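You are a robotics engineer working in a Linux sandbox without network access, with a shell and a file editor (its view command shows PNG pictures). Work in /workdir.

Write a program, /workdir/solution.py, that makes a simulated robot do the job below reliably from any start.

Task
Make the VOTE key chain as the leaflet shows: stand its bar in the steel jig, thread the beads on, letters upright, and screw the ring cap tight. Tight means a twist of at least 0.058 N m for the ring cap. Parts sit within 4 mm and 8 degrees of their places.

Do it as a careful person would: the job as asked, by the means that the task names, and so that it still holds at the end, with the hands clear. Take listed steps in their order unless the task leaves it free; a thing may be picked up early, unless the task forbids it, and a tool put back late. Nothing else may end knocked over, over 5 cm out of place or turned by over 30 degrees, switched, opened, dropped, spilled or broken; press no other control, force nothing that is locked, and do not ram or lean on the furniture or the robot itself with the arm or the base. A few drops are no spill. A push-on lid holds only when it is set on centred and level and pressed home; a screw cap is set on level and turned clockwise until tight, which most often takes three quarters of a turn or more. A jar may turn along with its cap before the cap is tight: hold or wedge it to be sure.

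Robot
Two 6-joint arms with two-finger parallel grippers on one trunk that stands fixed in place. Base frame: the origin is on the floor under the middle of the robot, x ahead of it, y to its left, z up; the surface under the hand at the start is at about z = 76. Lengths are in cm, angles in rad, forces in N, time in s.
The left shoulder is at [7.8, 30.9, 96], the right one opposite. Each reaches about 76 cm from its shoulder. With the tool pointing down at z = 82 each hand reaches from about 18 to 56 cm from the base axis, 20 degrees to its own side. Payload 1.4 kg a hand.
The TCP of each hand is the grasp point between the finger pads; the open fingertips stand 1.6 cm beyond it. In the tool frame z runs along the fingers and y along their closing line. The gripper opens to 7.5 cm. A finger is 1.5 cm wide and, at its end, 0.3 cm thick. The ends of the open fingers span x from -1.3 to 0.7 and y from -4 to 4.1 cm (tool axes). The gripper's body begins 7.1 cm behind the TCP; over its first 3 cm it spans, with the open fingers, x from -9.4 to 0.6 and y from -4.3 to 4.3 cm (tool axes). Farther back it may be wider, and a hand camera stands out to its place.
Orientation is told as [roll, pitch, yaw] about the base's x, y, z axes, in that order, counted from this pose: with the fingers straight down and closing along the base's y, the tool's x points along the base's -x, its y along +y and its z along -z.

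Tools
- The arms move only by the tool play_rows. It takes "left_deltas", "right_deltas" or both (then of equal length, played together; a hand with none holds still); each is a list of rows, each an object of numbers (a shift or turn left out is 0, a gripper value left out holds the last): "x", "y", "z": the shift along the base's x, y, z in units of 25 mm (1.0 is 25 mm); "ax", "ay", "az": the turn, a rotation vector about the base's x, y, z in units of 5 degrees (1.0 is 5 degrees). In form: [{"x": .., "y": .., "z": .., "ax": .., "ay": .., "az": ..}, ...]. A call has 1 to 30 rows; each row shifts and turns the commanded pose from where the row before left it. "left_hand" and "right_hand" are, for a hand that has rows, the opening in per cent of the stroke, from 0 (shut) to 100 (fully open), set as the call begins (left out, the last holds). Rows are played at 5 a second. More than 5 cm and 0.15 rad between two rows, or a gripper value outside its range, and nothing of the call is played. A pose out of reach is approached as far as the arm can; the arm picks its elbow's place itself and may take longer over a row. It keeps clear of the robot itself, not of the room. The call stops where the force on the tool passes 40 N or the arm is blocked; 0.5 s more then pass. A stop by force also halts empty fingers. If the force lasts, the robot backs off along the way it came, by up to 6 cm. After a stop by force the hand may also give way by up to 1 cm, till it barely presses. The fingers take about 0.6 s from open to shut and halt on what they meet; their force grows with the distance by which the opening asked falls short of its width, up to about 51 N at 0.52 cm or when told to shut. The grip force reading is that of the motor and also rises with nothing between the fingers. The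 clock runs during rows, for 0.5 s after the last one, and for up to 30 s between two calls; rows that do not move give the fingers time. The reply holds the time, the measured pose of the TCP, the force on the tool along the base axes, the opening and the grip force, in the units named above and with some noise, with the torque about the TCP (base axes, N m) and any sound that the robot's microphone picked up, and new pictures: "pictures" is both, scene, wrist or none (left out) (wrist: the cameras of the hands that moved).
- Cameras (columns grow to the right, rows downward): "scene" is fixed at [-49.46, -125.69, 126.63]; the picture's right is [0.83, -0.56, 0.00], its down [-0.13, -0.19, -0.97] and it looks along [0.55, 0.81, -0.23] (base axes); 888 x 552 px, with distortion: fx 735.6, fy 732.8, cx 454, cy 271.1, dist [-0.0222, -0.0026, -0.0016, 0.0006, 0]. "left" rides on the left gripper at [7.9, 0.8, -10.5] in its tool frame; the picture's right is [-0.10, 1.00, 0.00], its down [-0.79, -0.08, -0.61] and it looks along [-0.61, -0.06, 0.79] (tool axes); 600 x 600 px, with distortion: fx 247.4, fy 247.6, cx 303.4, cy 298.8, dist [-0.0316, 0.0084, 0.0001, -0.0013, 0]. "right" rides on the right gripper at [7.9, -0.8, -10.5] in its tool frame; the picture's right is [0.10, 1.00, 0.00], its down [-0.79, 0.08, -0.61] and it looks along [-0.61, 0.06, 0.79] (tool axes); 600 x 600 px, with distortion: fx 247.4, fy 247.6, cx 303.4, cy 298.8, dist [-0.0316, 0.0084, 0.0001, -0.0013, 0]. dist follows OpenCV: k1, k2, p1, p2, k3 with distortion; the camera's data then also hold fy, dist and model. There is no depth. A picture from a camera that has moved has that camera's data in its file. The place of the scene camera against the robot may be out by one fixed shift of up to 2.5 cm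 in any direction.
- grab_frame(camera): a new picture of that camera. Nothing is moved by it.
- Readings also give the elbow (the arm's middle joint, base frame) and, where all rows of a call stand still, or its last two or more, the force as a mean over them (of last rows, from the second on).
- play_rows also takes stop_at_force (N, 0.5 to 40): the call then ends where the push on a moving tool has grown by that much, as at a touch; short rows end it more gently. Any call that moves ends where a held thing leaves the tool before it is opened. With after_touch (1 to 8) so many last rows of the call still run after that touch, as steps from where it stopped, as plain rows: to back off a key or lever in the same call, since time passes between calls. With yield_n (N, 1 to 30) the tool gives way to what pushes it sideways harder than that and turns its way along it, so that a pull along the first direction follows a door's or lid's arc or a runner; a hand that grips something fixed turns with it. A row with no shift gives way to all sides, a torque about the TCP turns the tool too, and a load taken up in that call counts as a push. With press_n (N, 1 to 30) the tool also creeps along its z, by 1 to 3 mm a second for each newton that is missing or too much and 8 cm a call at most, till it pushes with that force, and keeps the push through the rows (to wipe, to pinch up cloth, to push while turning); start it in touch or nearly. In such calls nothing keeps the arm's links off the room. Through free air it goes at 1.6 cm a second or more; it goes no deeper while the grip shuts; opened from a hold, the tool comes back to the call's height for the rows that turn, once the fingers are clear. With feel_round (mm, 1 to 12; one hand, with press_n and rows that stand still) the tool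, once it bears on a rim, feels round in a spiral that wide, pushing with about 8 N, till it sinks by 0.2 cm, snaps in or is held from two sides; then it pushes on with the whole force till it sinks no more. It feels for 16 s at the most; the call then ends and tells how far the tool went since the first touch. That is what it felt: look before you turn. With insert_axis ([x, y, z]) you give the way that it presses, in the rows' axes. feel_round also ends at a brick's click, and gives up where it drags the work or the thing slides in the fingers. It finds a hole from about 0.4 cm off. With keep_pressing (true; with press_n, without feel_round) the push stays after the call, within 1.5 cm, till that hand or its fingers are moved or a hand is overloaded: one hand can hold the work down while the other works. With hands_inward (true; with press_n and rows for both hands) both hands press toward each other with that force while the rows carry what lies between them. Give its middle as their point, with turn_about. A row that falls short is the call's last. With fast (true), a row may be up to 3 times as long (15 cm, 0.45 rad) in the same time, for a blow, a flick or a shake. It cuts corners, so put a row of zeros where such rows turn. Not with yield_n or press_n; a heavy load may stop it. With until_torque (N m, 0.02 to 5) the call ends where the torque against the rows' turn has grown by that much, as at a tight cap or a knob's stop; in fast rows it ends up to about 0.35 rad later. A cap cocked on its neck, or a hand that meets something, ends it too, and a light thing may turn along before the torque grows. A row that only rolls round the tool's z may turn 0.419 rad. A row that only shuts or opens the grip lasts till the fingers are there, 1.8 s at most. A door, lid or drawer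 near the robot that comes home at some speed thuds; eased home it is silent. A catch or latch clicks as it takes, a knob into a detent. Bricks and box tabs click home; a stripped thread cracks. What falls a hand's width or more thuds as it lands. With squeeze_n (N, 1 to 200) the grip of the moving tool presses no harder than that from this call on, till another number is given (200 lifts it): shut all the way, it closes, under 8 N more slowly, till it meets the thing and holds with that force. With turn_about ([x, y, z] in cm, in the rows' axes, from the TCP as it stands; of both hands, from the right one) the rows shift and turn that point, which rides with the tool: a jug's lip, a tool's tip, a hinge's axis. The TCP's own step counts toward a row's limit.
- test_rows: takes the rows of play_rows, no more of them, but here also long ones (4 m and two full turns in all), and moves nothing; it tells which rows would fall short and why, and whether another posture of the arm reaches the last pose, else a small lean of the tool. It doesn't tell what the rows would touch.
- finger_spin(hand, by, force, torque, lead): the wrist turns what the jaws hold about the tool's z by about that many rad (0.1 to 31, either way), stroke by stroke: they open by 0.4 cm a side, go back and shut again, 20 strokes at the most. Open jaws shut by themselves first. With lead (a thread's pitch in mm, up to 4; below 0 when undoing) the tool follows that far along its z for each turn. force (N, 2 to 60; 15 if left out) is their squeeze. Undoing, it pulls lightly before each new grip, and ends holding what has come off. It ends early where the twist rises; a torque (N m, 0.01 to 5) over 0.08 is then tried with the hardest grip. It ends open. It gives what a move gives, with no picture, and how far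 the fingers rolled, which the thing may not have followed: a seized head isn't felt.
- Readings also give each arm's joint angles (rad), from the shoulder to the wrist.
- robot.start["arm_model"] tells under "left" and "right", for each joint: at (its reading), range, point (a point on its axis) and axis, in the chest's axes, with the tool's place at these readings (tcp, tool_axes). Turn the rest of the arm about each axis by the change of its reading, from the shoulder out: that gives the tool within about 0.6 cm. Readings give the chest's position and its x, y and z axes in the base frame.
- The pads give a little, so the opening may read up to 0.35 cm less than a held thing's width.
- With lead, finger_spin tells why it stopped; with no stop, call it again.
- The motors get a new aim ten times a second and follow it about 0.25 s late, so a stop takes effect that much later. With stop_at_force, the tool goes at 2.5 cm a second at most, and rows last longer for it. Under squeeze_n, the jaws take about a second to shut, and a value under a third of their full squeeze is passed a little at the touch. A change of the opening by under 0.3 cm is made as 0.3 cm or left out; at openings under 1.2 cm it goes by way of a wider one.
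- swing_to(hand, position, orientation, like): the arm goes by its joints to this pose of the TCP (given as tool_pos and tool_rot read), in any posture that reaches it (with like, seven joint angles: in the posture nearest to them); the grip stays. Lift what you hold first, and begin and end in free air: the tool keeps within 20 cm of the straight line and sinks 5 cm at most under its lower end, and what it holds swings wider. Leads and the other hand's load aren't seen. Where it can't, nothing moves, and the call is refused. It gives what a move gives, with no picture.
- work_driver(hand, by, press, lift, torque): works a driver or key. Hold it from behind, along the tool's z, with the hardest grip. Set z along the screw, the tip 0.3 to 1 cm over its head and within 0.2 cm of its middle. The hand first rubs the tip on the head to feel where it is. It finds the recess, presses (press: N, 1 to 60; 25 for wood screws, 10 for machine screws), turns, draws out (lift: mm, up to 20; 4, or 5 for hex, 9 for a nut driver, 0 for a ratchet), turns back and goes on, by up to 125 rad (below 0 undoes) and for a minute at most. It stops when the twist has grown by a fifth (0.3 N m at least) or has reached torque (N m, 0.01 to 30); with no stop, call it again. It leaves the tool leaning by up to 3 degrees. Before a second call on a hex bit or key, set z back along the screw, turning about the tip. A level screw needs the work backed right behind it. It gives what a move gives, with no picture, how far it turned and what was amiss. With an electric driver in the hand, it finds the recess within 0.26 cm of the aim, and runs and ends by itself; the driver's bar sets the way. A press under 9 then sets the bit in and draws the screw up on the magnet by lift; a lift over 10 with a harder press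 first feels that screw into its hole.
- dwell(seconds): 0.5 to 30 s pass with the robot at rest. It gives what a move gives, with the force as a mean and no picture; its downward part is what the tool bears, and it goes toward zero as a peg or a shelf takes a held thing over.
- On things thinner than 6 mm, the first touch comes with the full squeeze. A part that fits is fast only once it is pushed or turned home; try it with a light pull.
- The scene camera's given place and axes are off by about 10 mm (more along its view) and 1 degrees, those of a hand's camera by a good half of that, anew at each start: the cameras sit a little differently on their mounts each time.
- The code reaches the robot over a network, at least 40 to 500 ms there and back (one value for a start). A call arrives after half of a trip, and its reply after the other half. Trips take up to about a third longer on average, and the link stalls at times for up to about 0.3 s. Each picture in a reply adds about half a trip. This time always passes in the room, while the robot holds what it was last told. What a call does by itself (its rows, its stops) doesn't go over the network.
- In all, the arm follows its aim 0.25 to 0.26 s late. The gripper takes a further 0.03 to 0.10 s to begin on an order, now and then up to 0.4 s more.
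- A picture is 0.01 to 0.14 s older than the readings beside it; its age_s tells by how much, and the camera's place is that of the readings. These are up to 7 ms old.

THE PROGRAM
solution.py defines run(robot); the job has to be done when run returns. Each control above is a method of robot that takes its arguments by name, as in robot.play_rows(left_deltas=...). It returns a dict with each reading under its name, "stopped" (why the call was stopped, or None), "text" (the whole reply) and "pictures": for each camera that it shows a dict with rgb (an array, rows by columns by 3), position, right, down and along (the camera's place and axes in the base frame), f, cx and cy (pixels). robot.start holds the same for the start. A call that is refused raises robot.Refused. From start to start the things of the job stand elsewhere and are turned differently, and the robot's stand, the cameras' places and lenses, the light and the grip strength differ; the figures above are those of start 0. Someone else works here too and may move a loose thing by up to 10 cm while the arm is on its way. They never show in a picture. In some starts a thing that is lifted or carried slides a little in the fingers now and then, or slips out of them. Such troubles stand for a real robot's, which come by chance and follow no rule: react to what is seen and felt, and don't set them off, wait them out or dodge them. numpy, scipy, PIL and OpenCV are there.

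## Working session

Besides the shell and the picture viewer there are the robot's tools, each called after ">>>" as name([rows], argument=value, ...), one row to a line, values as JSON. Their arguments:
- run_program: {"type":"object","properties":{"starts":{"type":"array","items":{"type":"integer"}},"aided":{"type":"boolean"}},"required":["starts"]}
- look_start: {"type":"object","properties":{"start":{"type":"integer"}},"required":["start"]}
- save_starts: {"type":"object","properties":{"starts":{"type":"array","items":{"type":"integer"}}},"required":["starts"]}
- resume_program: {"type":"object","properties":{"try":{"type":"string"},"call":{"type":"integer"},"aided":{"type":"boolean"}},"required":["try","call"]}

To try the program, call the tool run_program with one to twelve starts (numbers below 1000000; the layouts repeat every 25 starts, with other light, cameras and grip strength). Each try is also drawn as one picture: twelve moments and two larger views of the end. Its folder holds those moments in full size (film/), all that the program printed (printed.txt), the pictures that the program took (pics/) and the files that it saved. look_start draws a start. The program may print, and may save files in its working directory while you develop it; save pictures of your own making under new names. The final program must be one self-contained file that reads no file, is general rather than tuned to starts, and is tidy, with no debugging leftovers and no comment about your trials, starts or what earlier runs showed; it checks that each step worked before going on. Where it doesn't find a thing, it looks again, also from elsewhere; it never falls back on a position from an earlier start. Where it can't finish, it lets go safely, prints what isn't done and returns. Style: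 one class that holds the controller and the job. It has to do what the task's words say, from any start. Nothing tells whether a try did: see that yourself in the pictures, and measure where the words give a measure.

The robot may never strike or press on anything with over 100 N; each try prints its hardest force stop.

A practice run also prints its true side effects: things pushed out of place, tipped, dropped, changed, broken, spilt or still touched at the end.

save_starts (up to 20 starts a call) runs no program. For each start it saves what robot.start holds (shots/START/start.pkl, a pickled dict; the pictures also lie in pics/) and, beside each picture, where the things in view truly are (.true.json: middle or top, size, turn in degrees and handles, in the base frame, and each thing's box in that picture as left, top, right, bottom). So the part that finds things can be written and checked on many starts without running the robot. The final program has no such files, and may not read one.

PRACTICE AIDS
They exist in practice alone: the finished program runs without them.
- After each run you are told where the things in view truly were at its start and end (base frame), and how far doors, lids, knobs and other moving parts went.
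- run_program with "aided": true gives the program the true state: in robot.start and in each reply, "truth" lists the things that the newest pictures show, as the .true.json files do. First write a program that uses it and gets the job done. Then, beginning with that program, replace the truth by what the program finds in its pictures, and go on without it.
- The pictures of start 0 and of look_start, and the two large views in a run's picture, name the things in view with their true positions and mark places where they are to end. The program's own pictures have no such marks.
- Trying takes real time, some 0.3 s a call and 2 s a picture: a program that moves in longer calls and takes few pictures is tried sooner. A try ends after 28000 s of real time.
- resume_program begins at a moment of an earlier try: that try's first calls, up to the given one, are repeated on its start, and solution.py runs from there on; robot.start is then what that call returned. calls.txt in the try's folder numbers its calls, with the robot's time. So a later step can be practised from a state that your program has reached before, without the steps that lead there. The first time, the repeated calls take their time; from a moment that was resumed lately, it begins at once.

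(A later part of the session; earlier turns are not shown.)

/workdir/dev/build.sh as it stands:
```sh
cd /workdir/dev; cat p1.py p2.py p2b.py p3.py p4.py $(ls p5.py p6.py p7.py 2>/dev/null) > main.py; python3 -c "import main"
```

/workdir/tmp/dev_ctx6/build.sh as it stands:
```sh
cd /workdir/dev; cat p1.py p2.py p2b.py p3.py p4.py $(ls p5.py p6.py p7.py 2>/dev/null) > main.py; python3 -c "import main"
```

```bash
cd /workdir; ls dev; wc -l dev/main.py; cat solution.py; ls runs | tail -20
```

```text
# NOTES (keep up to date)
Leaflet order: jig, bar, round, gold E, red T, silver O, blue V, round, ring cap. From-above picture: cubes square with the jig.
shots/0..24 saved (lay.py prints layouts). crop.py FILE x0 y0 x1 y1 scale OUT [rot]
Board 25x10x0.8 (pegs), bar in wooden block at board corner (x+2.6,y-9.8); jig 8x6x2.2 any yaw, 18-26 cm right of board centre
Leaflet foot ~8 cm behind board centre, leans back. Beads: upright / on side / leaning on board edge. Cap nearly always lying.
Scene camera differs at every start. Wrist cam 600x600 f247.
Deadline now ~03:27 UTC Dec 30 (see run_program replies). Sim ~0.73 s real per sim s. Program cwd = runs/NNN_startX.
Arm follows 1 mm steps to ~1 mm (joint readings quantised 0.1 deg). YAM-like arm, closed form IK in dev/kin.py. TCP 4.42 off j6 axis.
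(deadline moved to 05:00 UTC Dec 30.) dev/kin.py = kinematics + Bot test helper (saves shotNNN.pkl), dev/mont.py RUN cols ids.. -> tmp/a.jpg
Reported wrist-cam poses are ~0.5-1 cm / 2-4 deg off. Truth 'box' is not usable for PnP. Wrist pics: gripper fills lower half (view rotated 180).
Leaflet leans back; beads/cap can be close to it -> pitch tool forward (fingers' straight side faces camera, tool +x).
__pycache__
again.py
ba.py
build.sh
cal.py
capdry.py
ed.py
errfit.py
fake.py
fakeall.sh
feeds.py
fing.py
kin.py
lg.sh
main.py
mklev.py
mont.py
off.py
offplan.py
old
ov.py
p1.py
p2.py
p2b.py
p3.py
p4.py
p5.py
p6.py
p7.py
refeed.py
replay.py
scores.py
seg.sh
sol_dev.py
swings.py
truecam.py
vw.py
wrap.py
yaws.py
yawtest.py
yawtest2.py
zoom.py
2024 dev/main.py
import sys; sys.path.insert(0,'/workdir/dev')
from wrap import *
@guarded
def run(robot):
    j=fresh(robot)
    for _ in range(4):
        if j.tried(j.work): break
        j.tried(j.recover)
    j.tried(j.stand_clear); print('mounted',len(j.mounted),'tight',j.tight)
028_start19
028_start2
028_start20
029_start21
029_start3
029_start6
029_start8
030_start0
030_start10
030_start12
030_start13
030_start16
030_start18
031_start13
032_start11
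032_start14
032_start4
032_start5
032_start7
032_start9
```

```bash
cd /workdir/dev; bash build.sh; time ../py fake.py 0 2>&1 | tail -15; cat wrap.py
```

```text
0 ok bar:r [p30] firstR:r [p45] E:r [p38] T:r [p30] O:r [p30] V:r [p23] lastR:r [p23] cap:r(c2.0) WD-0.03 cap:l [p90] WD-0.02 ||||||||| calls217 rows2139 slack0.04 body1.2 134s
import os; os.environ['OMP_NUM_THREADS']='1'; os.environ['OPENBLAS_NUM_THREADS']='1'
import sys,time,pickle,traceback,glob; sys.path.insert(0,'/workdir/dev')
import main as M
from main import *
cv2.setNumThreads(1)
np.set_printoptions(suppress=True,precision=2,linewidth=200)
K6=np.array([57.3]*3+[1]*3)
NAMES={'V':'blue v bead','O':'silver o bead','T':'red t bead','E':'gold e bead','round':'round bead','cap':'ring cap','jig':'beading jig','bar':'key chain bar'}
S=Record(calls=0,depth=0,t=0,truth=[],all={},ov=0,draw=False,f=None,snaps=0,ck=False,job=None)
def log(*a):
    if S.f is None: S.f=open('log.txt','a')
    print('%4d %6.1f c%5.1f'%(S.calls,S.t,time.process_time()),'  '*S.depth,*a,file=S.f,flush=True)
def draw(v,model,T,half,n=200,c=None,T0=None):
    c=T[:3,3] if c is None else c
    d=unit(c-v.T[:3,3]); r=unit(np.cross(d,UP)); dn=np.cross(d,r); g=np.linspace(-half,half,n)
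    im=cv2.remap(v.rgb,project(v,c+g[None,:,None]*r+g[:,None,None]*dn).astype(np.float32),None,cv2.INTER_CUBIC)
    for TT,col in ((T0,(255,0,255)),(T,(0,255,0))):
      if model and TT is not None:
        rows=model(apply(inv(TT),v.T[:3,3])); L=(apply(TT,rows[:,:3])-v.T[:3,3])@np.array([r,dn,d]).T
        uv=(L[:,:2]/L[:,2:]*norm(c-v.T[:3,3])+half)/(2*half)*(n-1)
        for p in uv[::2 if col[0] else 1]:
            if abs(p).max()<3000: cv2.circle(im,tuple(np.int32(p*16)),10,col,-1,cv2.LINE_AA,4)
    return im
def mname(m): return getattr(m,'__name__',None) or m.func.__name__+str(m.args)
_fit=M.fit
def fit_logged(model,views,T,*a,**k):
    R,s=_fit(model,views,T,*a,**k)
    if S.draw and sys._getframe(1).f_code.co_name not in('<listcomp>','<genexpr>','search','best_fit','find_jig'):
        p=model(apply(inv(R),views[0].T[:3,3]))[:,:3]; mid=(p.min(0)+p.max(0))/2; half=norm(p-mid,axis=1).max()+0.7
        S.ov+=1; ims=[draw(v,model,R,half,220,apply(R,mid),T) for v in views[:3]]
        im=np.ascontiguousarray(np.hstack(ims)); cv2.putText(im,'%d %.2f'%(S.ov,s),(3,14),0,0.5,(255,120,0),1,cv2.LINE_AA)
        cv2.imwrite('ov%03d.jpg'%S.ov,im[:,:,::-1],[cv2.IMWRITE_JPEG_QUALITY,92])
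        log('fit ov%d'%S.ov,mname(model),''.join(v.hand[0] for v in views),'s=%.2f'%s,'turn',between(T,R)[:3]*57.3,'shift',apply(R,mid)-apply(T,mid))
    return R,s
M.fit=fit_logged
_track=M.track
def track_logged(model,view,T,shifts,*a,**k):
    d,s=_track(model,view,T,shifts,*a,**k); R=shifted(T,d)
    if S.draw:
        mid,half=extent(model,view,R); S.ov+=1
        im=np.ascontiguousarray(draw(view,model,R,half+0.7,220,apply(R,mid),T)); cv2.putText(im,'%d %.2f'%(S.ov,s),(3,14),0,0.5,(255,120,0),1,cv2.LINE_AA)
        cv2.imwrite('ov%03d.jpg'%S.ov,im[:,:,::-1],[cv2.IMWRITE_JPEG_QUALITY,92])
        log('fit ov%d'%S.ov,mname(model)[:22],view.hand[0],'s=%.2f'%s,'turn 0.0','shift',d*10,'rda',sight_axes(view,apply(T,mid))@d*10)
    return d,s
M.track=track_logged
class Proxy:
    def __init__(s,robot): s.r=robot; s.start=robot.start; s.Refused=robot.Refused; s.note(robot.start)
    def note(s,r):
        S.t=r.get('time_s',S.t)
        if r.get('truth'):
            S.truth=[t for t in r['truth'] if 'centre' in t]
            for t in S.truth: S.all[t['name'],tuple(np.round(np.array(t['centre'][:2])/2))]=t
    def __getattr__(s,n):
        f=getattr(s.r,n)
        def g(**k):
            r=f(**k); S.calls+=1; s.note(r)
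            if n!='grab_frame':
                h='left' if 'left_deltas' in k and 'right_deltas' not in k else k.get('hand','right')
                if S.draw or r.get('stopped'): log('>',n[:4],h[0],len(k.get(h+'_deltas',[])),{a:(round(b,2) if isinstance(b,float) else b) for a,b in k.items() if 'deltas' not in a} or '','p',np.array(r[h+'_tool_pos']),'tr',np.round((S.job.command[h][:3,3]-r[h+'_tool_pos'])*10).astype(int) if S.job else '','F',np.array(r[h+'_wrist_force']),'M',np.array(r[h+'_ft_torque']),'w',r[h+'_width'],r[h+'_finger_force'],r.get('stopped') or '',[l for l in r['text'].split('\n') if 'sound' in l or 'hear' in l] or '')
            elif S.draw: log('>snap',k['camera'])
            return r
        return g
def tr(name):
    return [t for t in S.truth if t['name']==NAMES[name.split()[-1]]]
def trs(*names): return ' | '.join('%s %s y%s t%s'%(n,np.array(t['centre']),t.get('yaw'),t.get('tilt')) for n in names for t in tr(n))
def brief(x):
    if isinstance(x,np.ndarray):
        if x.shape==(4,4): return '[%s z%s]'%(x[:3,3],x[:3,2])
        return str(x) if x.size<7 else 'arr'
    if isinstance(x,(list,tuple)): return '(%s)'%','.join(map(brief,x)) if len(x)<4 or isinstance(x[0],str) else 'list%d'%len(x)
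    if isinstance(x,Record): return '{%s}'%' '.join('%s=%s'%(k,brief(v)) for k,v in vars(x).items() if k in('hand','key','grasp','to','final','opening','name','cost','kind','score','place'))
    if isinstance(x,set): return "set"
    if isinstance(x,float): return '%.2f'%x
    return mname(x) if callable(x) else str(x)
QUIET={'missing','is_vacant','enter','located','seat','skew','mark_shift','outlook','whim','snap','eye','joints','tool_at','tool','joints_to_read','slack','width','play','joint_path','line_path','obstacles','is_held','room','other_balls','effort','holds_at','held_pose','carrying','snap','slide','tiles','travel','route','viewpoint','anchored','settle','grip','spots','try_travel','move','shift_views','backward','lower','inspect','balls','holds','bar_tip','tried','run','work'}
def wrapm(n,f):
    def g(self,*a,**k):
        log(n,*map(brief,a)); S.depth+=1
        if n=='survey': S.draw=False
        try: r=f(self,*a,**k)
        except Exception as e:
            if S.depth==1: log('!!',repr(e),'@','>'.join(x.name for x in traceback.extract_tb(e.__traceback__) if x.name!='g')); S.draw=True
            raise
        finally: S.depth-=1
        if r is not None and r is not True: log(' =',n,brief(r))
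        if n in('see_load','confirm','sight_load') and S.truth:
            nm=self.load[a[0]].name if n!='confirm' else a[0]
            log('   truth',belief(self,nm,self.held_pose(a[0]) if n!='confirm' else self.parts[nm]),'|',belief(self,'bar',self.parts['bar']) if self.mounted else '')
        if n=='survey':
            r0=compare(self); S.draw=True
        if n in('survey','thread','stand_bar','set_cap') and S.ck: save(self,n+str(len(self.mounted))+'_%d'%S.calls)
        if n in('thread','stand_bar','set_cap','screw_cap','square_up') and S.truth: log('   TRUTH',' | '.join(belief(self,m,self.parts[m]) for m in ['jig']+self.mounted))
        return r
    return g
for n,f in list(vars(KeyChainJob).items()):
    if callable(f) and not n.startswith('_') and n not in QUIET: setattr(KeyChainJob,n,wrapm(n,f))
def gauge(j):
    tb=[t for k,t in S.all.items() if k[0]=='bead board']
    if not tb: return None
    tb=tb[0]; dy=wrap(heading(j.board[:3,0])-rad(tb['yaw']),np.pi)
    return pose(rz(dy),j.board[:3,3]*[1,1,0])@pose(p=-np.array(tb['centre'])*[1,1,0])
def mid(n,T): return apply(T,{'bar':(0,0,6.4),'cap':(0,0,2.15),'jig':(0,0,-1.1)}.get(n,(0,0,0)))
def belief(j,n,T):
    if getattr(j,'G',None) is None or not tr(n): return ''
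    t=min(tr(n),key=lambda t:norm(mid(n,T)-apply(j.G,t['centre'])))
    return '%s%s y%s t%s err%s dyaw%.0f tilt%.0f'%(n,np.array(t['centre']),t.get('yaw'),t.get('tilt'),np.round((mid(n,T)-apply(j.G,t['centre']))*10,1),np.degrees(wrap(heading(T[:3,0])-heading(j.G[:3,0])-rad(t.get('yaw') or 0),np.pi/2)),np.degrees(np.arccos(min(1,T[2,2]))))
_snap=KeyChainJob.snap
def snap(self,hand):
    v=_snap(self,hand)
    if S.draw:
        d=dict(vars(v)); d['rgb']=cv2.imencode('.png',v.rgb,[cv2.IMWRITE_PNG_COMPRESSION,1])[1]; d['clear']=cv2.imencode('.png',v.clear)[1]
        pickle.dump(dict(view=d,truth=S.truth,G=getattr(self,'G',None),parts=self.parts,load=self.load,tools={h:self.tool(h) for h in HANDS},widths={h:self.width(h) for h in HANDS},mounted=self.mounted),open('v%04d.pkl'%S.calls,'wb'))
    return v
KeyChainJob.snap=snap
def save(j,tag):
    d={k:v for k,v in vars(j).items() if k not in('robot','views','pairs','high')}
    d['reply']={k:v for k,v in d['reply'].items() if k!='pictures'}
    pickle.dump((d,S.calls,S.ov),open('ck_%s.pkl'%tag,'wb')); log('CHECKPOINT',tag,'call',S.calls)
def defaults(d):
    d.setdefault('mounted',[]); d.setdefault('lead',{h:np.zeros(3) for h in HANDS}); d.setdefault('calibrated',True)
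    return dict(dict(misses=[],looks_left=dict.fromkeys(LETTERS,4),bias={h:np.zeros(3) for h in HANDS},placed=len(d['mounted']),turned=0.0,tight=False,attempt=(None,None),setbacks=collections.Counter(),random=np.random.default_rng(0)),**d)
def restore(robot,path):
    j=KeyChainJob.__new__(KeyChainJob); d,S.calls,ov=pickle.load(open(path,'rb')); vars(j).update(defaults(d)); j.views=[]; j.pairs=[]; j.high=[]
    j.robot=Proxy(robot); S.job=j; S.ck=S.draw=True
    if 'right_tool_pos' in robot.start: j.reply=robot.start
    return j
def fresh(robot):
    S.ck=True
    S.job=KeyChainJob(Proxy(robot)); return S.job
def compare(j):
    tb=[t for k,t in S.all.items() if k[0]=='bead board']
    if not tb: return
    tb=tb[0]; dy=wrap(heading(j.board[:3,0])-rad(tb['yaw']),np.pi)
    G=pose(rz(dy),j.board[:3,3]*[1,1,0])@pose(p=-np.array(tb['centre'])*[1,1,0]); out=[]
    A,B=[],[]
    for n,T in j.parts.items():
        t=min((t['centre'] for k,t in S.all.items() if k[0]==NAMES[n.split()[-1]]),key=lambda c:norm(mid(n,T)-apply(G,c)),default=None)
        if t is not None and n!='cap' and norm(mid(n,T)-apply(G,t))<0.8: A+=[t]*(1+2*(n=='jig')); B+=[mid(n,T)]*(1+2*(n=='jig'))
    if len(A)>4 and np.ptp(np.array(A)[:,:2],axis=0).max()>8:
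        A,B=np.array(A)*[1,1,0],np.array(B)*[1,1,0]; a,b=A-A.mean(0),B-B.mean(0)
        R=rz(np.arctan2(np.cross(a,b)[:,2].sum(),(a*b).sum())); G=pose(R,B.mean(0)-R@A.mean(0))
    for n,T in j.parts.items():
        c=apply(T,{'bar':(0,0,6.4),'cap':(0,0,2.15),'jig':(0,0,-1.1)}.get(n,(0,0,0)))
        e=min((c-apply(G,t['centre']) for k,t in S.all.items() if k[0]==NAMES[n.split()[-1]]),key=norm,default=np.full(3,9.))
        out.append('%s %s'%(n,np.round(e*10).astype(int)))
    j.G=G; log('ERR mm',' '.join(out)); return ' '.join(out)
def guarded(f):
    def run(robot):
        try: f(robot)
        except Exception: log(traceback.format_exc()); print(traceback.format_exc()[-400:])
        print('calls',S.calls,'t %.0f cpu %.0f'%(S.t,time.process_time()))
    return run
real	2m15.793s
user	1m45.531s
sys	0m0.723s
```

```bash
cd /workdir/dev; sed -n 1,520p main.py
```

```text
"""Assembles the VOTE key chain: bar into the jig, six beads on, ring cap screwed tight.

Lengths are in cm and angles in rad. A pose is a 4 x 4 matrix in the base frame.
"""
import collections
import functools
import itertools
from types import SimpleNamespace as Record

import cv2
import numpy as np
from scipy import ndimage, stats
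from scipy.sparse import csgraph
from scipy.spatial import distance
from scipy.spatial.transform import Rotation

HANDS = ("right", "left")
OTHER = {"right": "left", "left": "right"}
SIDE = {"right": -1.0, "left": 1.0}
UP = np.array([0.0, 0.0, 1.0])
DOWN = np.diag([-1.0, 1.0, -1.0])
rad = np.radians
norm = np.linalg.norm

# The arms: link lengths, the wrist's centre in the tool frame and the joints' ranges.
UPPER_ARM, FOREARM, FOREARM_BEND, WRIST_LINK, SHOULDER_OUT = 26.4, 25.225, 0.2402, 7.4, 2.0
WRIST = np.array([-4.42, 0.0, -16.63])
JOINT_LOW = np.array([-1.7, -1.5, 0.52, -1.48, -1.5, -2.05])
JOINT_HIGH = np.array([1.7, 2.0, 3.0, 1.48, 1.5, 2.05])
# Near full stretch the elbow's angle changes fast, so the room that it has left counts for less.
LOW_WEIGHT = np.array([1.0, 1.0, 0.35, 1.0, 1.0, 1.0])
# About how far each joint moves the hand for a radian.
LEVERS = np.array([55.0, 55.0, 45.0, 25.0, 20.0, 12.0])
# Boxes (middle, size) that cover the robot's own body: the plate and the arms' pedestals on it.
BODY = [((4.0, 0.0, 82.1), (25.0, 90.0, 5.2)), ((6.0, 30.0, 90.0), (11.5, 11.5, 14.0)), ((6.0, -30.0, 90.0), (11.5, 11.5, 14.0))]
# How far an arm's errors may go: six joint offsets, and its camera's turn and shift.
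ARM_ERROR = np.r_[rad([1.2, 0.7, 0.6, 2.0, 1.5, 2.5]), rad([0.5] * 3), [0.6] * 3]
ARM_NOISE = np.r_[rad([0.1] * 3), [0.06] * 3]
# A finger in the tool frame: z, its back edge's x, its front edge's x and its thickness there.
FINGER = np.array([[1.6, -0.45, 0.55, 0.3], [1.0, -0.85, 0.8, 0.4], [0.0, -1.6, 0.85, 0.55], [-1.3, -2.5, 0.95, 0.85],
                   [-4.8, -5.2, 1.25, 2.5], [-6.2, -9.4, 1.3, 2.5]])
# The gripper's stroke; its touch, and its squeeze across a ring, on a part and for screwing (N); a tight cap's twist (N m).
STROKE, TOUCH, LIGHT, SQUEEZE, FIRM, TWIST = 7.5, 5.0, 18.0, 35.0, 50.0, 0.08
# How high the hand arrives over a part and over the cap's ring, and a part over its mate.
HOVER, RING_HOVER, APPROACH = 4.5, 3.5, 2.0
BEADS = ["first round", "E", "T", "O", "V", "last round"]
ORDER = ["bar"] + BEADS + ["cap"]
TABLE = 76.0
BENCH, TILE = ((28.0, -42.0), (68.0, 42.0)), 5.2
# Where the right and the left hand look from at first: x, y, z, and yaw and pitch in degrees.
SCAN = [((36, -30, 97, 0, 20), (34, 30, 97, 0, 20)), ((43, -24, 95, 60, 10), (42, 22, 95, -65, 12)),
        ((41, -32, 94, -20, 3), (41, 4, 95, -20, 25)), ((41, -16, 94, 5, 8), (40, 16, 94, -10, 5)),
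        ((41, -2, 95, 20, 22), (41, 30, 94, 25, 3)), ((39, 8, 95, 70, 30), (33, 40, 95, -35, 40)),
        ((34, -20, 95, -25, 40), (38, 20, 96, 35, 35))]


# ---------------------------------------------------------------- geometry

def rot(vector):
    return cv2.Rodrigues(np.asarray(vector, float))[0]


def rotvec(R):
    return Rotation.from_matrix(R).as_rotvec()


def rx(angle):
    return rot([angle, 0.0, 0.0])


def ry(angle):
    return rot([0.0, angle, 0.0])


def rz(angle):
    return rot([0.0, 0.0, angle])


def pose(R=None, p=(0.0, 0.0, 0.0)):
    T = np.eye(4)
    if R is not None:
        T[:3, :3] = R
    T[:3, 3] = p
    return T


def inv(T):
    return pose(T[:3, :3].T, -T[:3, :3].T @ T[:3, 3])


def apply(T, points):
    return np.asarray(points, float) @ T[:3, :3].T + T[:3, 3]


def unit(v):
    return v / (norm(v, axis=-1, keepdims=True) + 1e-12)


def shifted(T, by):
    return pose(T[:3, :3], T[:3, 3] + by)


def nudged(T, step):
    """T turned about its own origin by step[:3] and shifted by step[3:]."""
    return pose(rot(step[:3]) @ T[:3, :3], T[:3, 3] + step[3:])


def between(A, B):
    """The step that nudges A onto B."""
    return np.r_[rotvec(B[:3, :3] @ A[:3, :3].T), B[:3, 3] - A[:3, 3]]


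def aim(yaw, pitch):
    """The tool's axes, leaning by pitch from straight down with its fingers toward yaw."""
    return rz(yaw) @ ry(-pitch) @ DOWN


def wrap(angle, period=2 * np.pi):
    return (angle + period / 2) % period - period / 2


def heading(v):
    return np.arctan2(v[1], v[0])


def dip(v):
    return np.arcsin(-unit(v)[2])


def angle_between(a, b):
    return np.arccos(np.clip(unit(a) @ unit(b), -1.0, 1.0))


def turn_onto(a, b):
    """The smallest rotation that takes direction a to direction b."""
    return rot(unit(np.cross(a, b)) * angle_between(a, b))


# ---------------------------------------------------------------- the arms

def shoulder(hand):
    return np.array([6.0, 30.0 * SIDE[hand], 96.0])


def joints_for(T, hand):
    """The joint angles that put the tool at T, or None beyond the arm's length."""
    wrist = apply(T, WRIST) - shoulder(hand)
    swing = heading(wrist)
    M = rz(-swing) @ T[:3, :3] @ DOWN
    slope = np.pi + np.arctan2(M[0, 2], M[2, 2])
    out = np.hypot(wrist[0], wrist[1]) - SHOULDER_OUT - WRIST_LINK * np.sin(slope)
    up = wrist[2] - WRIST_LINK * np.cos(slope)
    cosine = (out ** 2 + up ** 2 - UPPER_ARM ** 2 - FOREARM ** 2) / (2 * UPPER_ARM * FOREARM)
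    if abs(cosine) > 1:
        return None
    bend = np.arccos(cosine)
    lift = np.arctan2(out, up) - np.arctan2(FOREARM * np.sin(bend), UPPER_ARM + FOREARM * cosine)
    elbow = bend + FOREARM_BEND
    return np.array([swing, lift, elbow, slope - lift - elbow,
                     np.arcsin(np.clip(-M[1, 2], -1, 1)), -np.arctan2(M[1, 0], M[1, 1])])


def arm_chain(q, hand):
    """The shoulder, elbow, forearm's end and wrist centre, and the tool's pose, at these joint angles."""
    Z = rz(q[0])
    slopes = np.array([np.pi / 2, q[1], q[1] + q[2] - FOREARM_BEND, q[1] + q[2] + q[3]])
    lengths = np.array([SHOULDER_OUT, UPPER_ARM, FOREARM, WRIST_LINK])
    links = np.c_[lengths * np.sin(slopes), np.zeros(4), lengths * np.cos(slopes)]
    points = shoulder(hand) + np.cumsum(links, axis=0) @ Z.T
    R = Z @ ry(slopes[3] - np.pi) @ rx(q[4]) @ rz(-q[5]) @ DOWN
    return points, pose(R, points[3] - R @ WRIST)


def joint_error(q, hand, error):
    """What the joints truly stand beyond their readings: their offsets, and their sag under the arm's weight."""
    (root, elbow, forearm, wrist), T = arm_chain(q, hand)
    palm, slope = apply(T, [-4.4, 0.0, -11.0]), q[1] + q[2] + q[3]
    out, side = np.array([np.cos(q[0]), np.sin(q[0]), 0.0]), np.array([-np.sin(q[0]), np.cos(q[0]), 0.0])
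    shoulder_sag = 0.0033 * (elbow - root) + 0.0015 * (forearm - root) + 0.0022 * (wrist - root) + 0.0026 * (palm - root)
    pitch_sag = 0.028 * (palm - forearm) + 0.024 * (wrist - forearm)
    side_sag = 0.056 * (palm - wrist) @ side * np.cos(slope)
    return error[:6] + rad([0.0, shoulder_sag @ out, 0.0, pitch_sag @ out, side_sag, 0.0])


def reading_pose(reply, hand):
    return pose(Rotation.from_euler("xyz", reply[hand + "_tool_rot"]).as_matrix() @ DOWN, reply[hand + "_tool_pos"])


# ---------------------------------------------------------------- cameras

def camera_pose(picture):
    u, _, v = np.linalg.svd(np.array([picture["right"], picture["down"], picture["along"]], float).T)
    return pose(u @ v, picture["position"])


def lens_of(picture):
    K = np.array([[picture["f"], 0, picture["cx"]], [0, picture.get("fy", picture["f"]), picture["cy"]], [0, 0, 1.0]])
    return K, np.array(picture.get("dist", np.zeros(5)), float)


def to_pixels(view, local):
    """Pixels of points given in the camera's frame; points behind it land far outside the picture."""
    K, (k1, k2, p1, p2, _) = view.lens
    depth = np.maximum(local[..., 2], 1e-3)
    x, y = np.clip(local[..., 0] / depth, -3, 3), np.clip(local[..., 1] / depth, -3, 3)
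    r2 = x * x + y * y
    radial = 1 + r2 * (k1 + k2 * r2)
    u = x * radial + 2 * p1 * x * y + p2 * (r2 + 2 * x * x)
    v = y * radial + 2 * p2 * x * y + p1 * (r2 + 2 * y * y)
    return np.stack([K[0, 0] * u + K[0, 2], K[1, 1] * v + K[1, 2]], axis=-1)


def project(view, points):
    return to_pixels(view, (np.asarray(points, float) - view.T[:3, 3]) @ view.T[:3, :3])


def rays(view, pixels):
    """Unit rays through pixels, in the camera's frame."""
    flat = cv2.undistortPoints(np.asarray(pixels, float).reshape(-1, 1, 2), *view.lens)[:, 0]
    return unit(np.c_[flat, np.ones(len(flat))])


def sample(image, pixels):
    """The image's values at any array of pixels, read between them; 0 outside."""
    flat = pixels.reshape(-1, 2).astype(np.float32)
    count = len(flat)
    flat = np.pad(flat, ((0, -count % 256), (0, 0))).reshape(-1, 256, 2)
    values = cv2.remap(image, flat, None, cv2.INTER_LINEAR)
    return values.reshape((-1,) + image.shape[2:])[:count].reshape(pixels.shape[:-1] + image.shape[2:])


def find_features(view):
    sift = cv2.SIFT_create(1300, contrastThreshold=0.015, enable_precise_upscale=True)
    grey = cv2.cvtColor(view.rgb, cv2.COLOR_RGB2GRAY)
    points, descriptors = sift.detectAndCompute(grey, cv2.erode(np.uint8(view.clear > 0.5), np.ones((19, 19))))
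    if len(points) < 8:
        return None
    return rays(view, [k.pt for k in points]), np.sqrt(descriptors / descriptors.sum(1, keepdims=True))


def match_features(a, b):
    """The rays of the features that two views share, or None where they share too few."""
    if a.features is None or b.features is None or norm(a.T[:3, 3] - b.T[:3, 3]) < 1.5:
        return None
    alike = a.features[1] @ b.features[1].T
    rows, best, back = np.arange(len(alike)), alike.argmax(1), alike.argmax(0)
    first = alike[rows, best]
    alike[rows, best] = 0
    good = (back[best] == rows) & (1 - first < 0.6 * (1 - alike.max(1)))
    return (a.features[0][good], b.features[0][best[good]]) if good.sum() >= 12 else None


def epipolar(Ta, Tb, rays_a, rays_b):
    """By how many pixels paired rays miss each other, and how nudging either camera changes that."""
    a, b, base = rays_a @ Ta[:3, :3].T, rays_b @ Tb[:3, :3].T, Tb[:3, 3] - Ta[:3, 3]
    normal, ta, bt = np.cross(a, b), np.cross(base, a), np.cross(b, base)
    scale = np.sqrt((ta ** 2).sum(1) + (bt ** 2).sum(1) + 1e-4)[:, None]
    miss = (normal @ base)[:, None] / scale
    by_shift = (normal - miss * (np.cross(a, ta) + np.cross(bt, b)) / scale) / scale
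    return 250 * miss[:, 0], 250 * np.hstack([np.cross(a, bt) / scale, -by_shift, np.cross(b, ta) / scale, by_shift])


def robust_normal(miss, slope, spread):
    """Normal equations that discount misses well over spread."""
    weight = 1 / (1 + (miss / spread) ** 2) ** 2 / (2 * spread) ** 2
    return slope.T @ (slope * weight[:, None]), slope.T @ (weight * miss)


def expected_camera(view, error):
    """Where an arm with these errors holds the camera of a view."""
    tool = arm_chain(view.q + joint_error(view.q, view.hand, error), view.hand)[1]
    return tool @ nudged(view.mount, error[6:])


def adjust(views, pairs, errors, spreads):
    """Bundle adjustment: refines the views' poses and both arms' errors, in place."""
    count, size = len(views), len(ARM_ERROR)
    start = {hand: 6 * count + size * k for k, hand in enumerate(HANDS)}
    slopes = []
    for view in views:
        expected = expected_camera(view, errors[view.hand])
        tried = [between(expected, expected_camera(view, errors[view.hand] + 1e-4 * e)) / 1e-4 for e in np.eye(size)]
        slopes.append(np.hstack([np.eye(6), -np.array(tried).T]))
    for spread in spreads:
        H, g = np.zeros((6 * count + 2 * size,) * 2), np.zeros(6 * count + 2 * size)
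        for i, j, rays_i, rays_j in pairs:
            block, pull = robust_normal(*epipolar(views[i].T, views[j].T, rays_i, rays_j), spread)
            at = np.r_[6 * i:6 * i + 6, 6 * j:6 * j + 6]
            H[np.ix_(at, at)] += block
            g[at] += pull
        for i, (view, J) in enumerate(zip(views, slopes)):
            at = np.r_[6 * i:6 * i + 6, start[view.hand]:start[view.hand] + size]
            H[np.ix_(at, at)] += J.T @ (J / ARM_NOISE[:, None] ** 2)
            g[at] += J.T @ (between(expected_camera(view, errors[view.hand]), view.T) / ARM_NOISE ** 2)
        for hand in HANDS:
            at = np.arange(start[hand], start[hand] + size)
            H[at, at] += ARM_ERROR ** -2
            g[at] += errors[hand] / ARM_ERROR ** 2
        step = -np.linalg.solve(H, g)
        for i, view in enumerate(views):
            view.T = nudged(view.T, step[6 * i:6 * i + 6])
        for hand in HANDS:
            errors[hand] = errors[hand] + step[start[hand]:start[hand] + size]

# ---------------------------------------------------------------- the parts
# A bead's frame lies in its middle with z up its hole, the bar's and the cap's under their feet with the ring in
# the xz plane, and the board's and the jig's in the middle of their tops with x along them.

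CUBE, BALL, BALL_HALF, BORE, SINK = 0.85, 0.9, 0.7, 0.26, 0.06
BOARD, JIG, SOCKET, SOCKET_DEPTH = (25.0, 10.0, 0.8), (8.0, 6.0, 2.2), 0.66, 1.4
LEAFLET, LEAFLET_LEAN, BLOCK, BLOCK_AT = (42.0, 30.4), rad(18), (3.3, 3.3, 1.2), (-9.8, -2.6, 0.0)
PEGS = [(x, y, 0.0) for x in (9.8, 3.4, -3.0) for y in (-2.6, 2.6)] + [(-9.8, 2.6, 0.0)]
FOOT, BAR_LENGTH, SHAFT = (1.2, 1.2, 2.4), 12.8, 0.2
BARREL, BARREL_LENGTH, DOME, RING, RING_HEIGHT, WIRE = 0.64, 1.1, 0.92, 1.35, 2.8, 0.13
# How far the cap sinks over the bar's tip by itself, how much farther when screwed, and how much a turn.
CAP_MOUTH, THREAD, PITCH = 0.52, 0.33, 0.085
# Tightening the cap turns the beads a little clockwise with it, so the cubes go on this far ahead of square.
AHEAD = rad(2.0)
# Boxes (middle, size) that cover each kind of part.
SOLIDS = {"cube": [((0, 0, 0), (1.7, 1.7, 1.7))], "jig": [((0, 0, -JIG[2] / 2), JIG)],
          "round": [((0, 0, 0), (1.6, 1.6, 0.8)), ((0, 0, 0), (1.1, 1.1, 1.4))],
          "bar": [((0, 0, FOOT[2] / 2), FOOT), ((0, 0, BAR_LENGTH / 2), (0.5, 0.5, BAR_LENGTH))],
          "cap": [((0, 0, 0.7), (1.3, 1.3, 1.4)), ((0, 0, RING_HEIGHT), (3.0, 0.25, 3.0))]}
# The letters' outlines, anticlockwise, and whether they are lighter (1) or darker (-1) than their beads.
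OVAL = np.array([(np.cos(a), np.sin(a)) for a in np.arange(12) * np.pi / 6])
LETTERS = {
    "T": (1, [[(-.15, -.6), (.15, -.6), (.15, .26), (.5, .26), (.5, .6), (-.5, .6), (-.5, .26), (-.15, .26)]]),
    "V": (1, [[(-.15, -.6), (.15, -.6), (.56, .6), (.26, .6), (0, -.23), (-.26, .6), (-.56, .6)]]),
    "E": (-1, [[(-.38, -.55), (.4, -.55), (.4, -.33), (-.13, -.33), (-.13, -.11), (.33, -.11), (.33, .11),
                (-.13, .11), (-.13, .33), (.4, .33), (.4, .55), (-.38, .55)]]),
    "O": (-1, [OVAL * 0.58, OVAL[::-1] * 0.35])}


def kind_of(name):
    return "cube" if name in LETTERS else name.split()[-1]


def half_height(bead):
    return CUBE if bead in LETTERS else BALL_HALF


def seat_height(name):
    """How high a part's frame lies over the bar's underside once it is put on."""
    if name not in BEADS:
        return {"bar": 0.0, "cap": BAR_LENGTH - CAP_MOUTH}[name]
    return FOOT[2] + sum(2 * half_height(below) for below in BEADS[:BEADS.index(name)]) + half_height(name)


def body_of(name, T):
    """The middle of a part's thickest piece."""
    return apply(T, SOLIDS[kind_of(name)][0][0])


def corners_of(name):
    signs = np.array(list(itertools.product((-0.5, 0.5), (-0.5, 0.5), np.linspace(-0.5, 0.5, 5))))
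    return np.vstack([signs * size + centre for centre, size in SOLIDS[kind_of(name)]])


# A model is a function of the eye's place in the part's frame. It gives the edges seen from there, as rows of
# point, direction, weight of "lighter on its left" and weight of "an edge either way".

def edge(a, b, gap, light=0.0, plain=1.0):
    a, b = np.asarray(a, float), np.asarray(b, float)
    count = max(1, round(norm(b - a) / gap))
    along = (np.arange(count)[:, None] + 0.5) / count
    return np.hstack([a + along * (b - a), np.tile(np.r_[(b - a) / count, light, plain], (count, 1))])


def outline(points, gap, light=0.0, plain=1.0):
    return np.vstack([edge(a, b, gap, light, plain) for a, b in zip(points, np.roll(points, -1, axis=0))])


def circle(centre, axis, radius, count, light=0.0, plain=1.0):
    """A circle, anticlockwise as seen from where axis points."""
    axis = unit(np.asarray(axis, float))
    u = unit(np.cross(axis, [0.31, 0.83, 0.47]))
    v = np.cross(axis, u)
    angles = np.arange(count)[:, None] * 2 * np.pi / count
    spokes, ways = np.cos(angles) * u + np.sin(angles) * v, np.cos(angles) * v - np.sin(angles) * u
    return np.hstack([centre + radius * spokes, ways * radius * 2 * np.pi / count, np.tile([light, plain], (count, 1))])


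def box_edges(eye, centre, size, gap, rim=(0.0, 1.0), brim=(0.0, 0.4), rounding=0.0):
    """A box's edges, with one pair of weights for its outline and one for edges between two faces in view."""
    half, centre, rows = np.array(size) / 2, np.array(centre, float), []
    for k, (i, j) in enumerate(((1, 2), (2, 0), (0, 1))):
        for si, sj in itertools.product((-1, 1), repeat=2):
            seen = int(si * (eye[i] - centre[i]) > half[i]) + int(sj * (eye[j] - centre[j]) > half[j])
            if seen:
                middle, way = centre.copy(), np.eye(3)[k] * (half[k] - 2 * rounding)
                middle[[i, j]] += si * (half[i] - 0.3 * rounding), sj * (half[j] - 0.3 * rounding)
                inside = centre + (seen == 2) * half[2] * UP
                way *= 1 if np.cross(way, inside - middle) @ (eye - middle) > 0 else -1
                weights = rim if seen == 1 else (0.0, brim[1]) if k == 2 else brim
                rows.append(edge(middle - way, middle + way, gap, *weights))
    return rows


def rod_edges(eye, low, high, radius, gap):
    """The two sides of a round rod on the z axis."""
    side = radius * unit(np.cross(UP, eye))
    return [edge(s * side + low * UP, s * side + high * UP, gap) for s in (-1, 1)]


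@functools.cache
def cube_faces(letter):
    """Each face's normal and the edges of what is on it."""
    light, loops = LETTERS[letter]
    faces = [(s * UP, circle(s * (CUBE - SINK) * UP, s * UP, BORE, 10, -1.5, 0.0)) for s in (-1, 1)]
    for k in range(4):
        R = rz(k * np.pi / 2)
        strokes = [outline(np.c_[np.full(len(loop), CUBE), loop] @ R.T, 0.2, light, 0.0) for loop in loops]
        faces.append((R[:, 0], np.vstack(strokes)))
    return faces


def blank_model(eye):
    return np.vstack(box_edges(eye, (0, 0, 0), [2 * CUBE] * 3, 0.28, rounding=0.13))


def cube_model(letter, eye):
    faces = [rows for normal, rows in cube_faces(letter) if normal @ unit(eye - CUBE * normal) > 0.2]
    return np.vstack(faces + [blank_model(eye)])


def lump_model(eye):
    return circle(np.zeros(3), eye, 0.93, 20)


def round_model(eye):
    rim = circle(np.zeros(3), eye, BALL, 32)
    rows = [rim[np.abs(rim[:, 2]) < BALL_HALF]]
    for s in (-1, 1):
        flat = circle(s * BALL_HALF * UP, s * UP, np.sqrt(BALL ** 2 - BALL_HALF ** 2), 16)
        rows.append(flat[(flat[:, :2] @ eye[:2] + flat[:, 2] * eye[2]) * np.sign(s * eye[2]) < 0])
        if s * unit(eye)[2] > 0.25:
            rows.append(circle(s * (BALL_HALF - SINK) * UP, s * UP, BORE, 12, -2.0, 0.0))
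    return np.vstack(rows)


def cap_model(eye):
    wire = circle(RING_HEIGHT * UP, (0, 1, 0), RING, 28)
    wire = wire[wire[:, 2] > RING_HEIGHT - RING + 0.1]
    rows = rod_edges(eye, 0.05, BARREL_LENGTH, BARREL, 0.25)
    for s in (-1, 1):
        side = wire.copy()
        side[:, :3] += s * WIRE * unit(np.cross(wire[:, 3:6], eye - wire[:, :3]))
        side[:, 7] = 0.7
        rows.append(side)
    rim, dome = circle(np.zeros(3), UP, BARREL - 0.02, 16), circle(DOME * UP, eye - DOME * UP, BARREL, 16)
    rows += [rim if eye[2] < 0 else rim[rim[:, :2] @ eye[:2] > 0], dome[dome[:, 2] > DOME + 0.05]]
    if unit(eye)[2] < -0.25:
        rows.append(circle(0.05 * UP, -UP, 0.22, 8, -1.0, 0.0))
    return np.vstack(rows)


def bar_model(hidden, eye, covered=FOOT[2]):
    """The bar with its foot hidden up to that height, and its shaft up to covered."""
    rows = rod_edges(eye, covered + 0.2, BAR_LENGTH - 0.15, SHAFT, 0.4)
    tip = circle((BAR_LENGTH - SHAFT) * UP, eye - BAR_LENGTH * UP, SHAFT, 12, 0.0, 2.0)
    rows.append(tip[tip[:, 2] > BAR_LENGTH - SHAFT])
    if hidden < FOOT[2]:
        size = (FOOT[0], FOOT[1], FOOT[2] - hidden)
        rows += box_edges(eye, (0, 0, (hidden + FOOT[2]) / 2), size, 0.2, (-0.9, 0.1), (0.0, 0.1), 0.04)
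    return np.vstack(rows)


def stack_model(beads, covered, eye):
    """The bar's upper end and, counting for less, the beads near it: pairs of model and pose on the bar."""
    rows = [bar_model(FOOT[2], eye, covered)]
    for model, T in beads:
        part = model(apply(inv(T), eye))
        rows.append(np.c_[apply(T, part[:, :3]), part[:, 3:6] @ T[:3, :3].T, 0.3 * part[:, 6:]])
    return np.vstack(rows)


def jig_model(eye, empty=True):
    rows = box_edges(eye, (0, 0, -JIG[2] / 2), JIG, 0.5, brim=(0.0, 1.0), rounding=0.12)
    rows = [part for part in rows if part[:, 2].max() > -0.2]
    square = SOCKET * np.array([(1, 1, 0), (-1, 1, 0), (-1, -1, 0), (1, -1, 0)])
    return np.vstack(rows + [outline(square, 0.25, -1.5, 0.5)] * empty)


def board_model(eye):
    return np.vstack(box_edges(eye, (0, 0, -BOARD[2] / 2), BOARD, 0.6, (-0.5, 0.5), (1.0, 0.0), 0.1))


def block_model(eye):
    return np.vstack(box_edges(eye, BLOCK_AT + BLOCK[2] / 2 * UP, BLOCK, 0.4, brim=(0.0, 1.0), rounding=0.12))


def leaflet_model(eye):
    """The sheet and its dark picture, in a frame on its foot with x toward its back."""
    half, height = LEAFLET[0] / 2, LEAFLET[1]
    sheet = [(0, half, 0.4), (0, -half, 0.4), (0, -half, height), (0, half, height)]
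    picture = [(0, -5.45, 1.7), (0, -14.55, 1.7), (0, -14.55, 8.4), (0, -5.45, 8.4)]
    return np.vstack([outline(sheet, 1.5, 0.0, 0.3), outline(picture, 0.6, -1.0, 0.0)])


def model_of(name):
    if name in LETTERS:
        return functools.partial(cube_model, name)
    return {"round": round_model, "cap": cap_model, "jig": jig_model, "bar": functools.partial(bar_model, 0.0)}[kind_of(name)]


# ---------------------------------------------------------------- fitting models to pictures

LOOSE, SLIDING = (0.5, 0.5, 0.5, 0.8, 0.8, 0.8), (0.0, 0.0, 0.3, 0.8, 0.8, 0.0)


def sight_axes(view, place):
    """The directions to the right, downward and away, as a view shows a place."""
    away = unit(place - view.T[:3, 3])
    right = unit(np.cross(view.T[:3, 1], away))
    return np.array([right, np.cross(away, right), away])


def extent(model, view, T):
    """The middle and the radius of a model, in its own frame."""
    points = model(apply(inv(T), view.T[:3, 3]))[:, :3]
```

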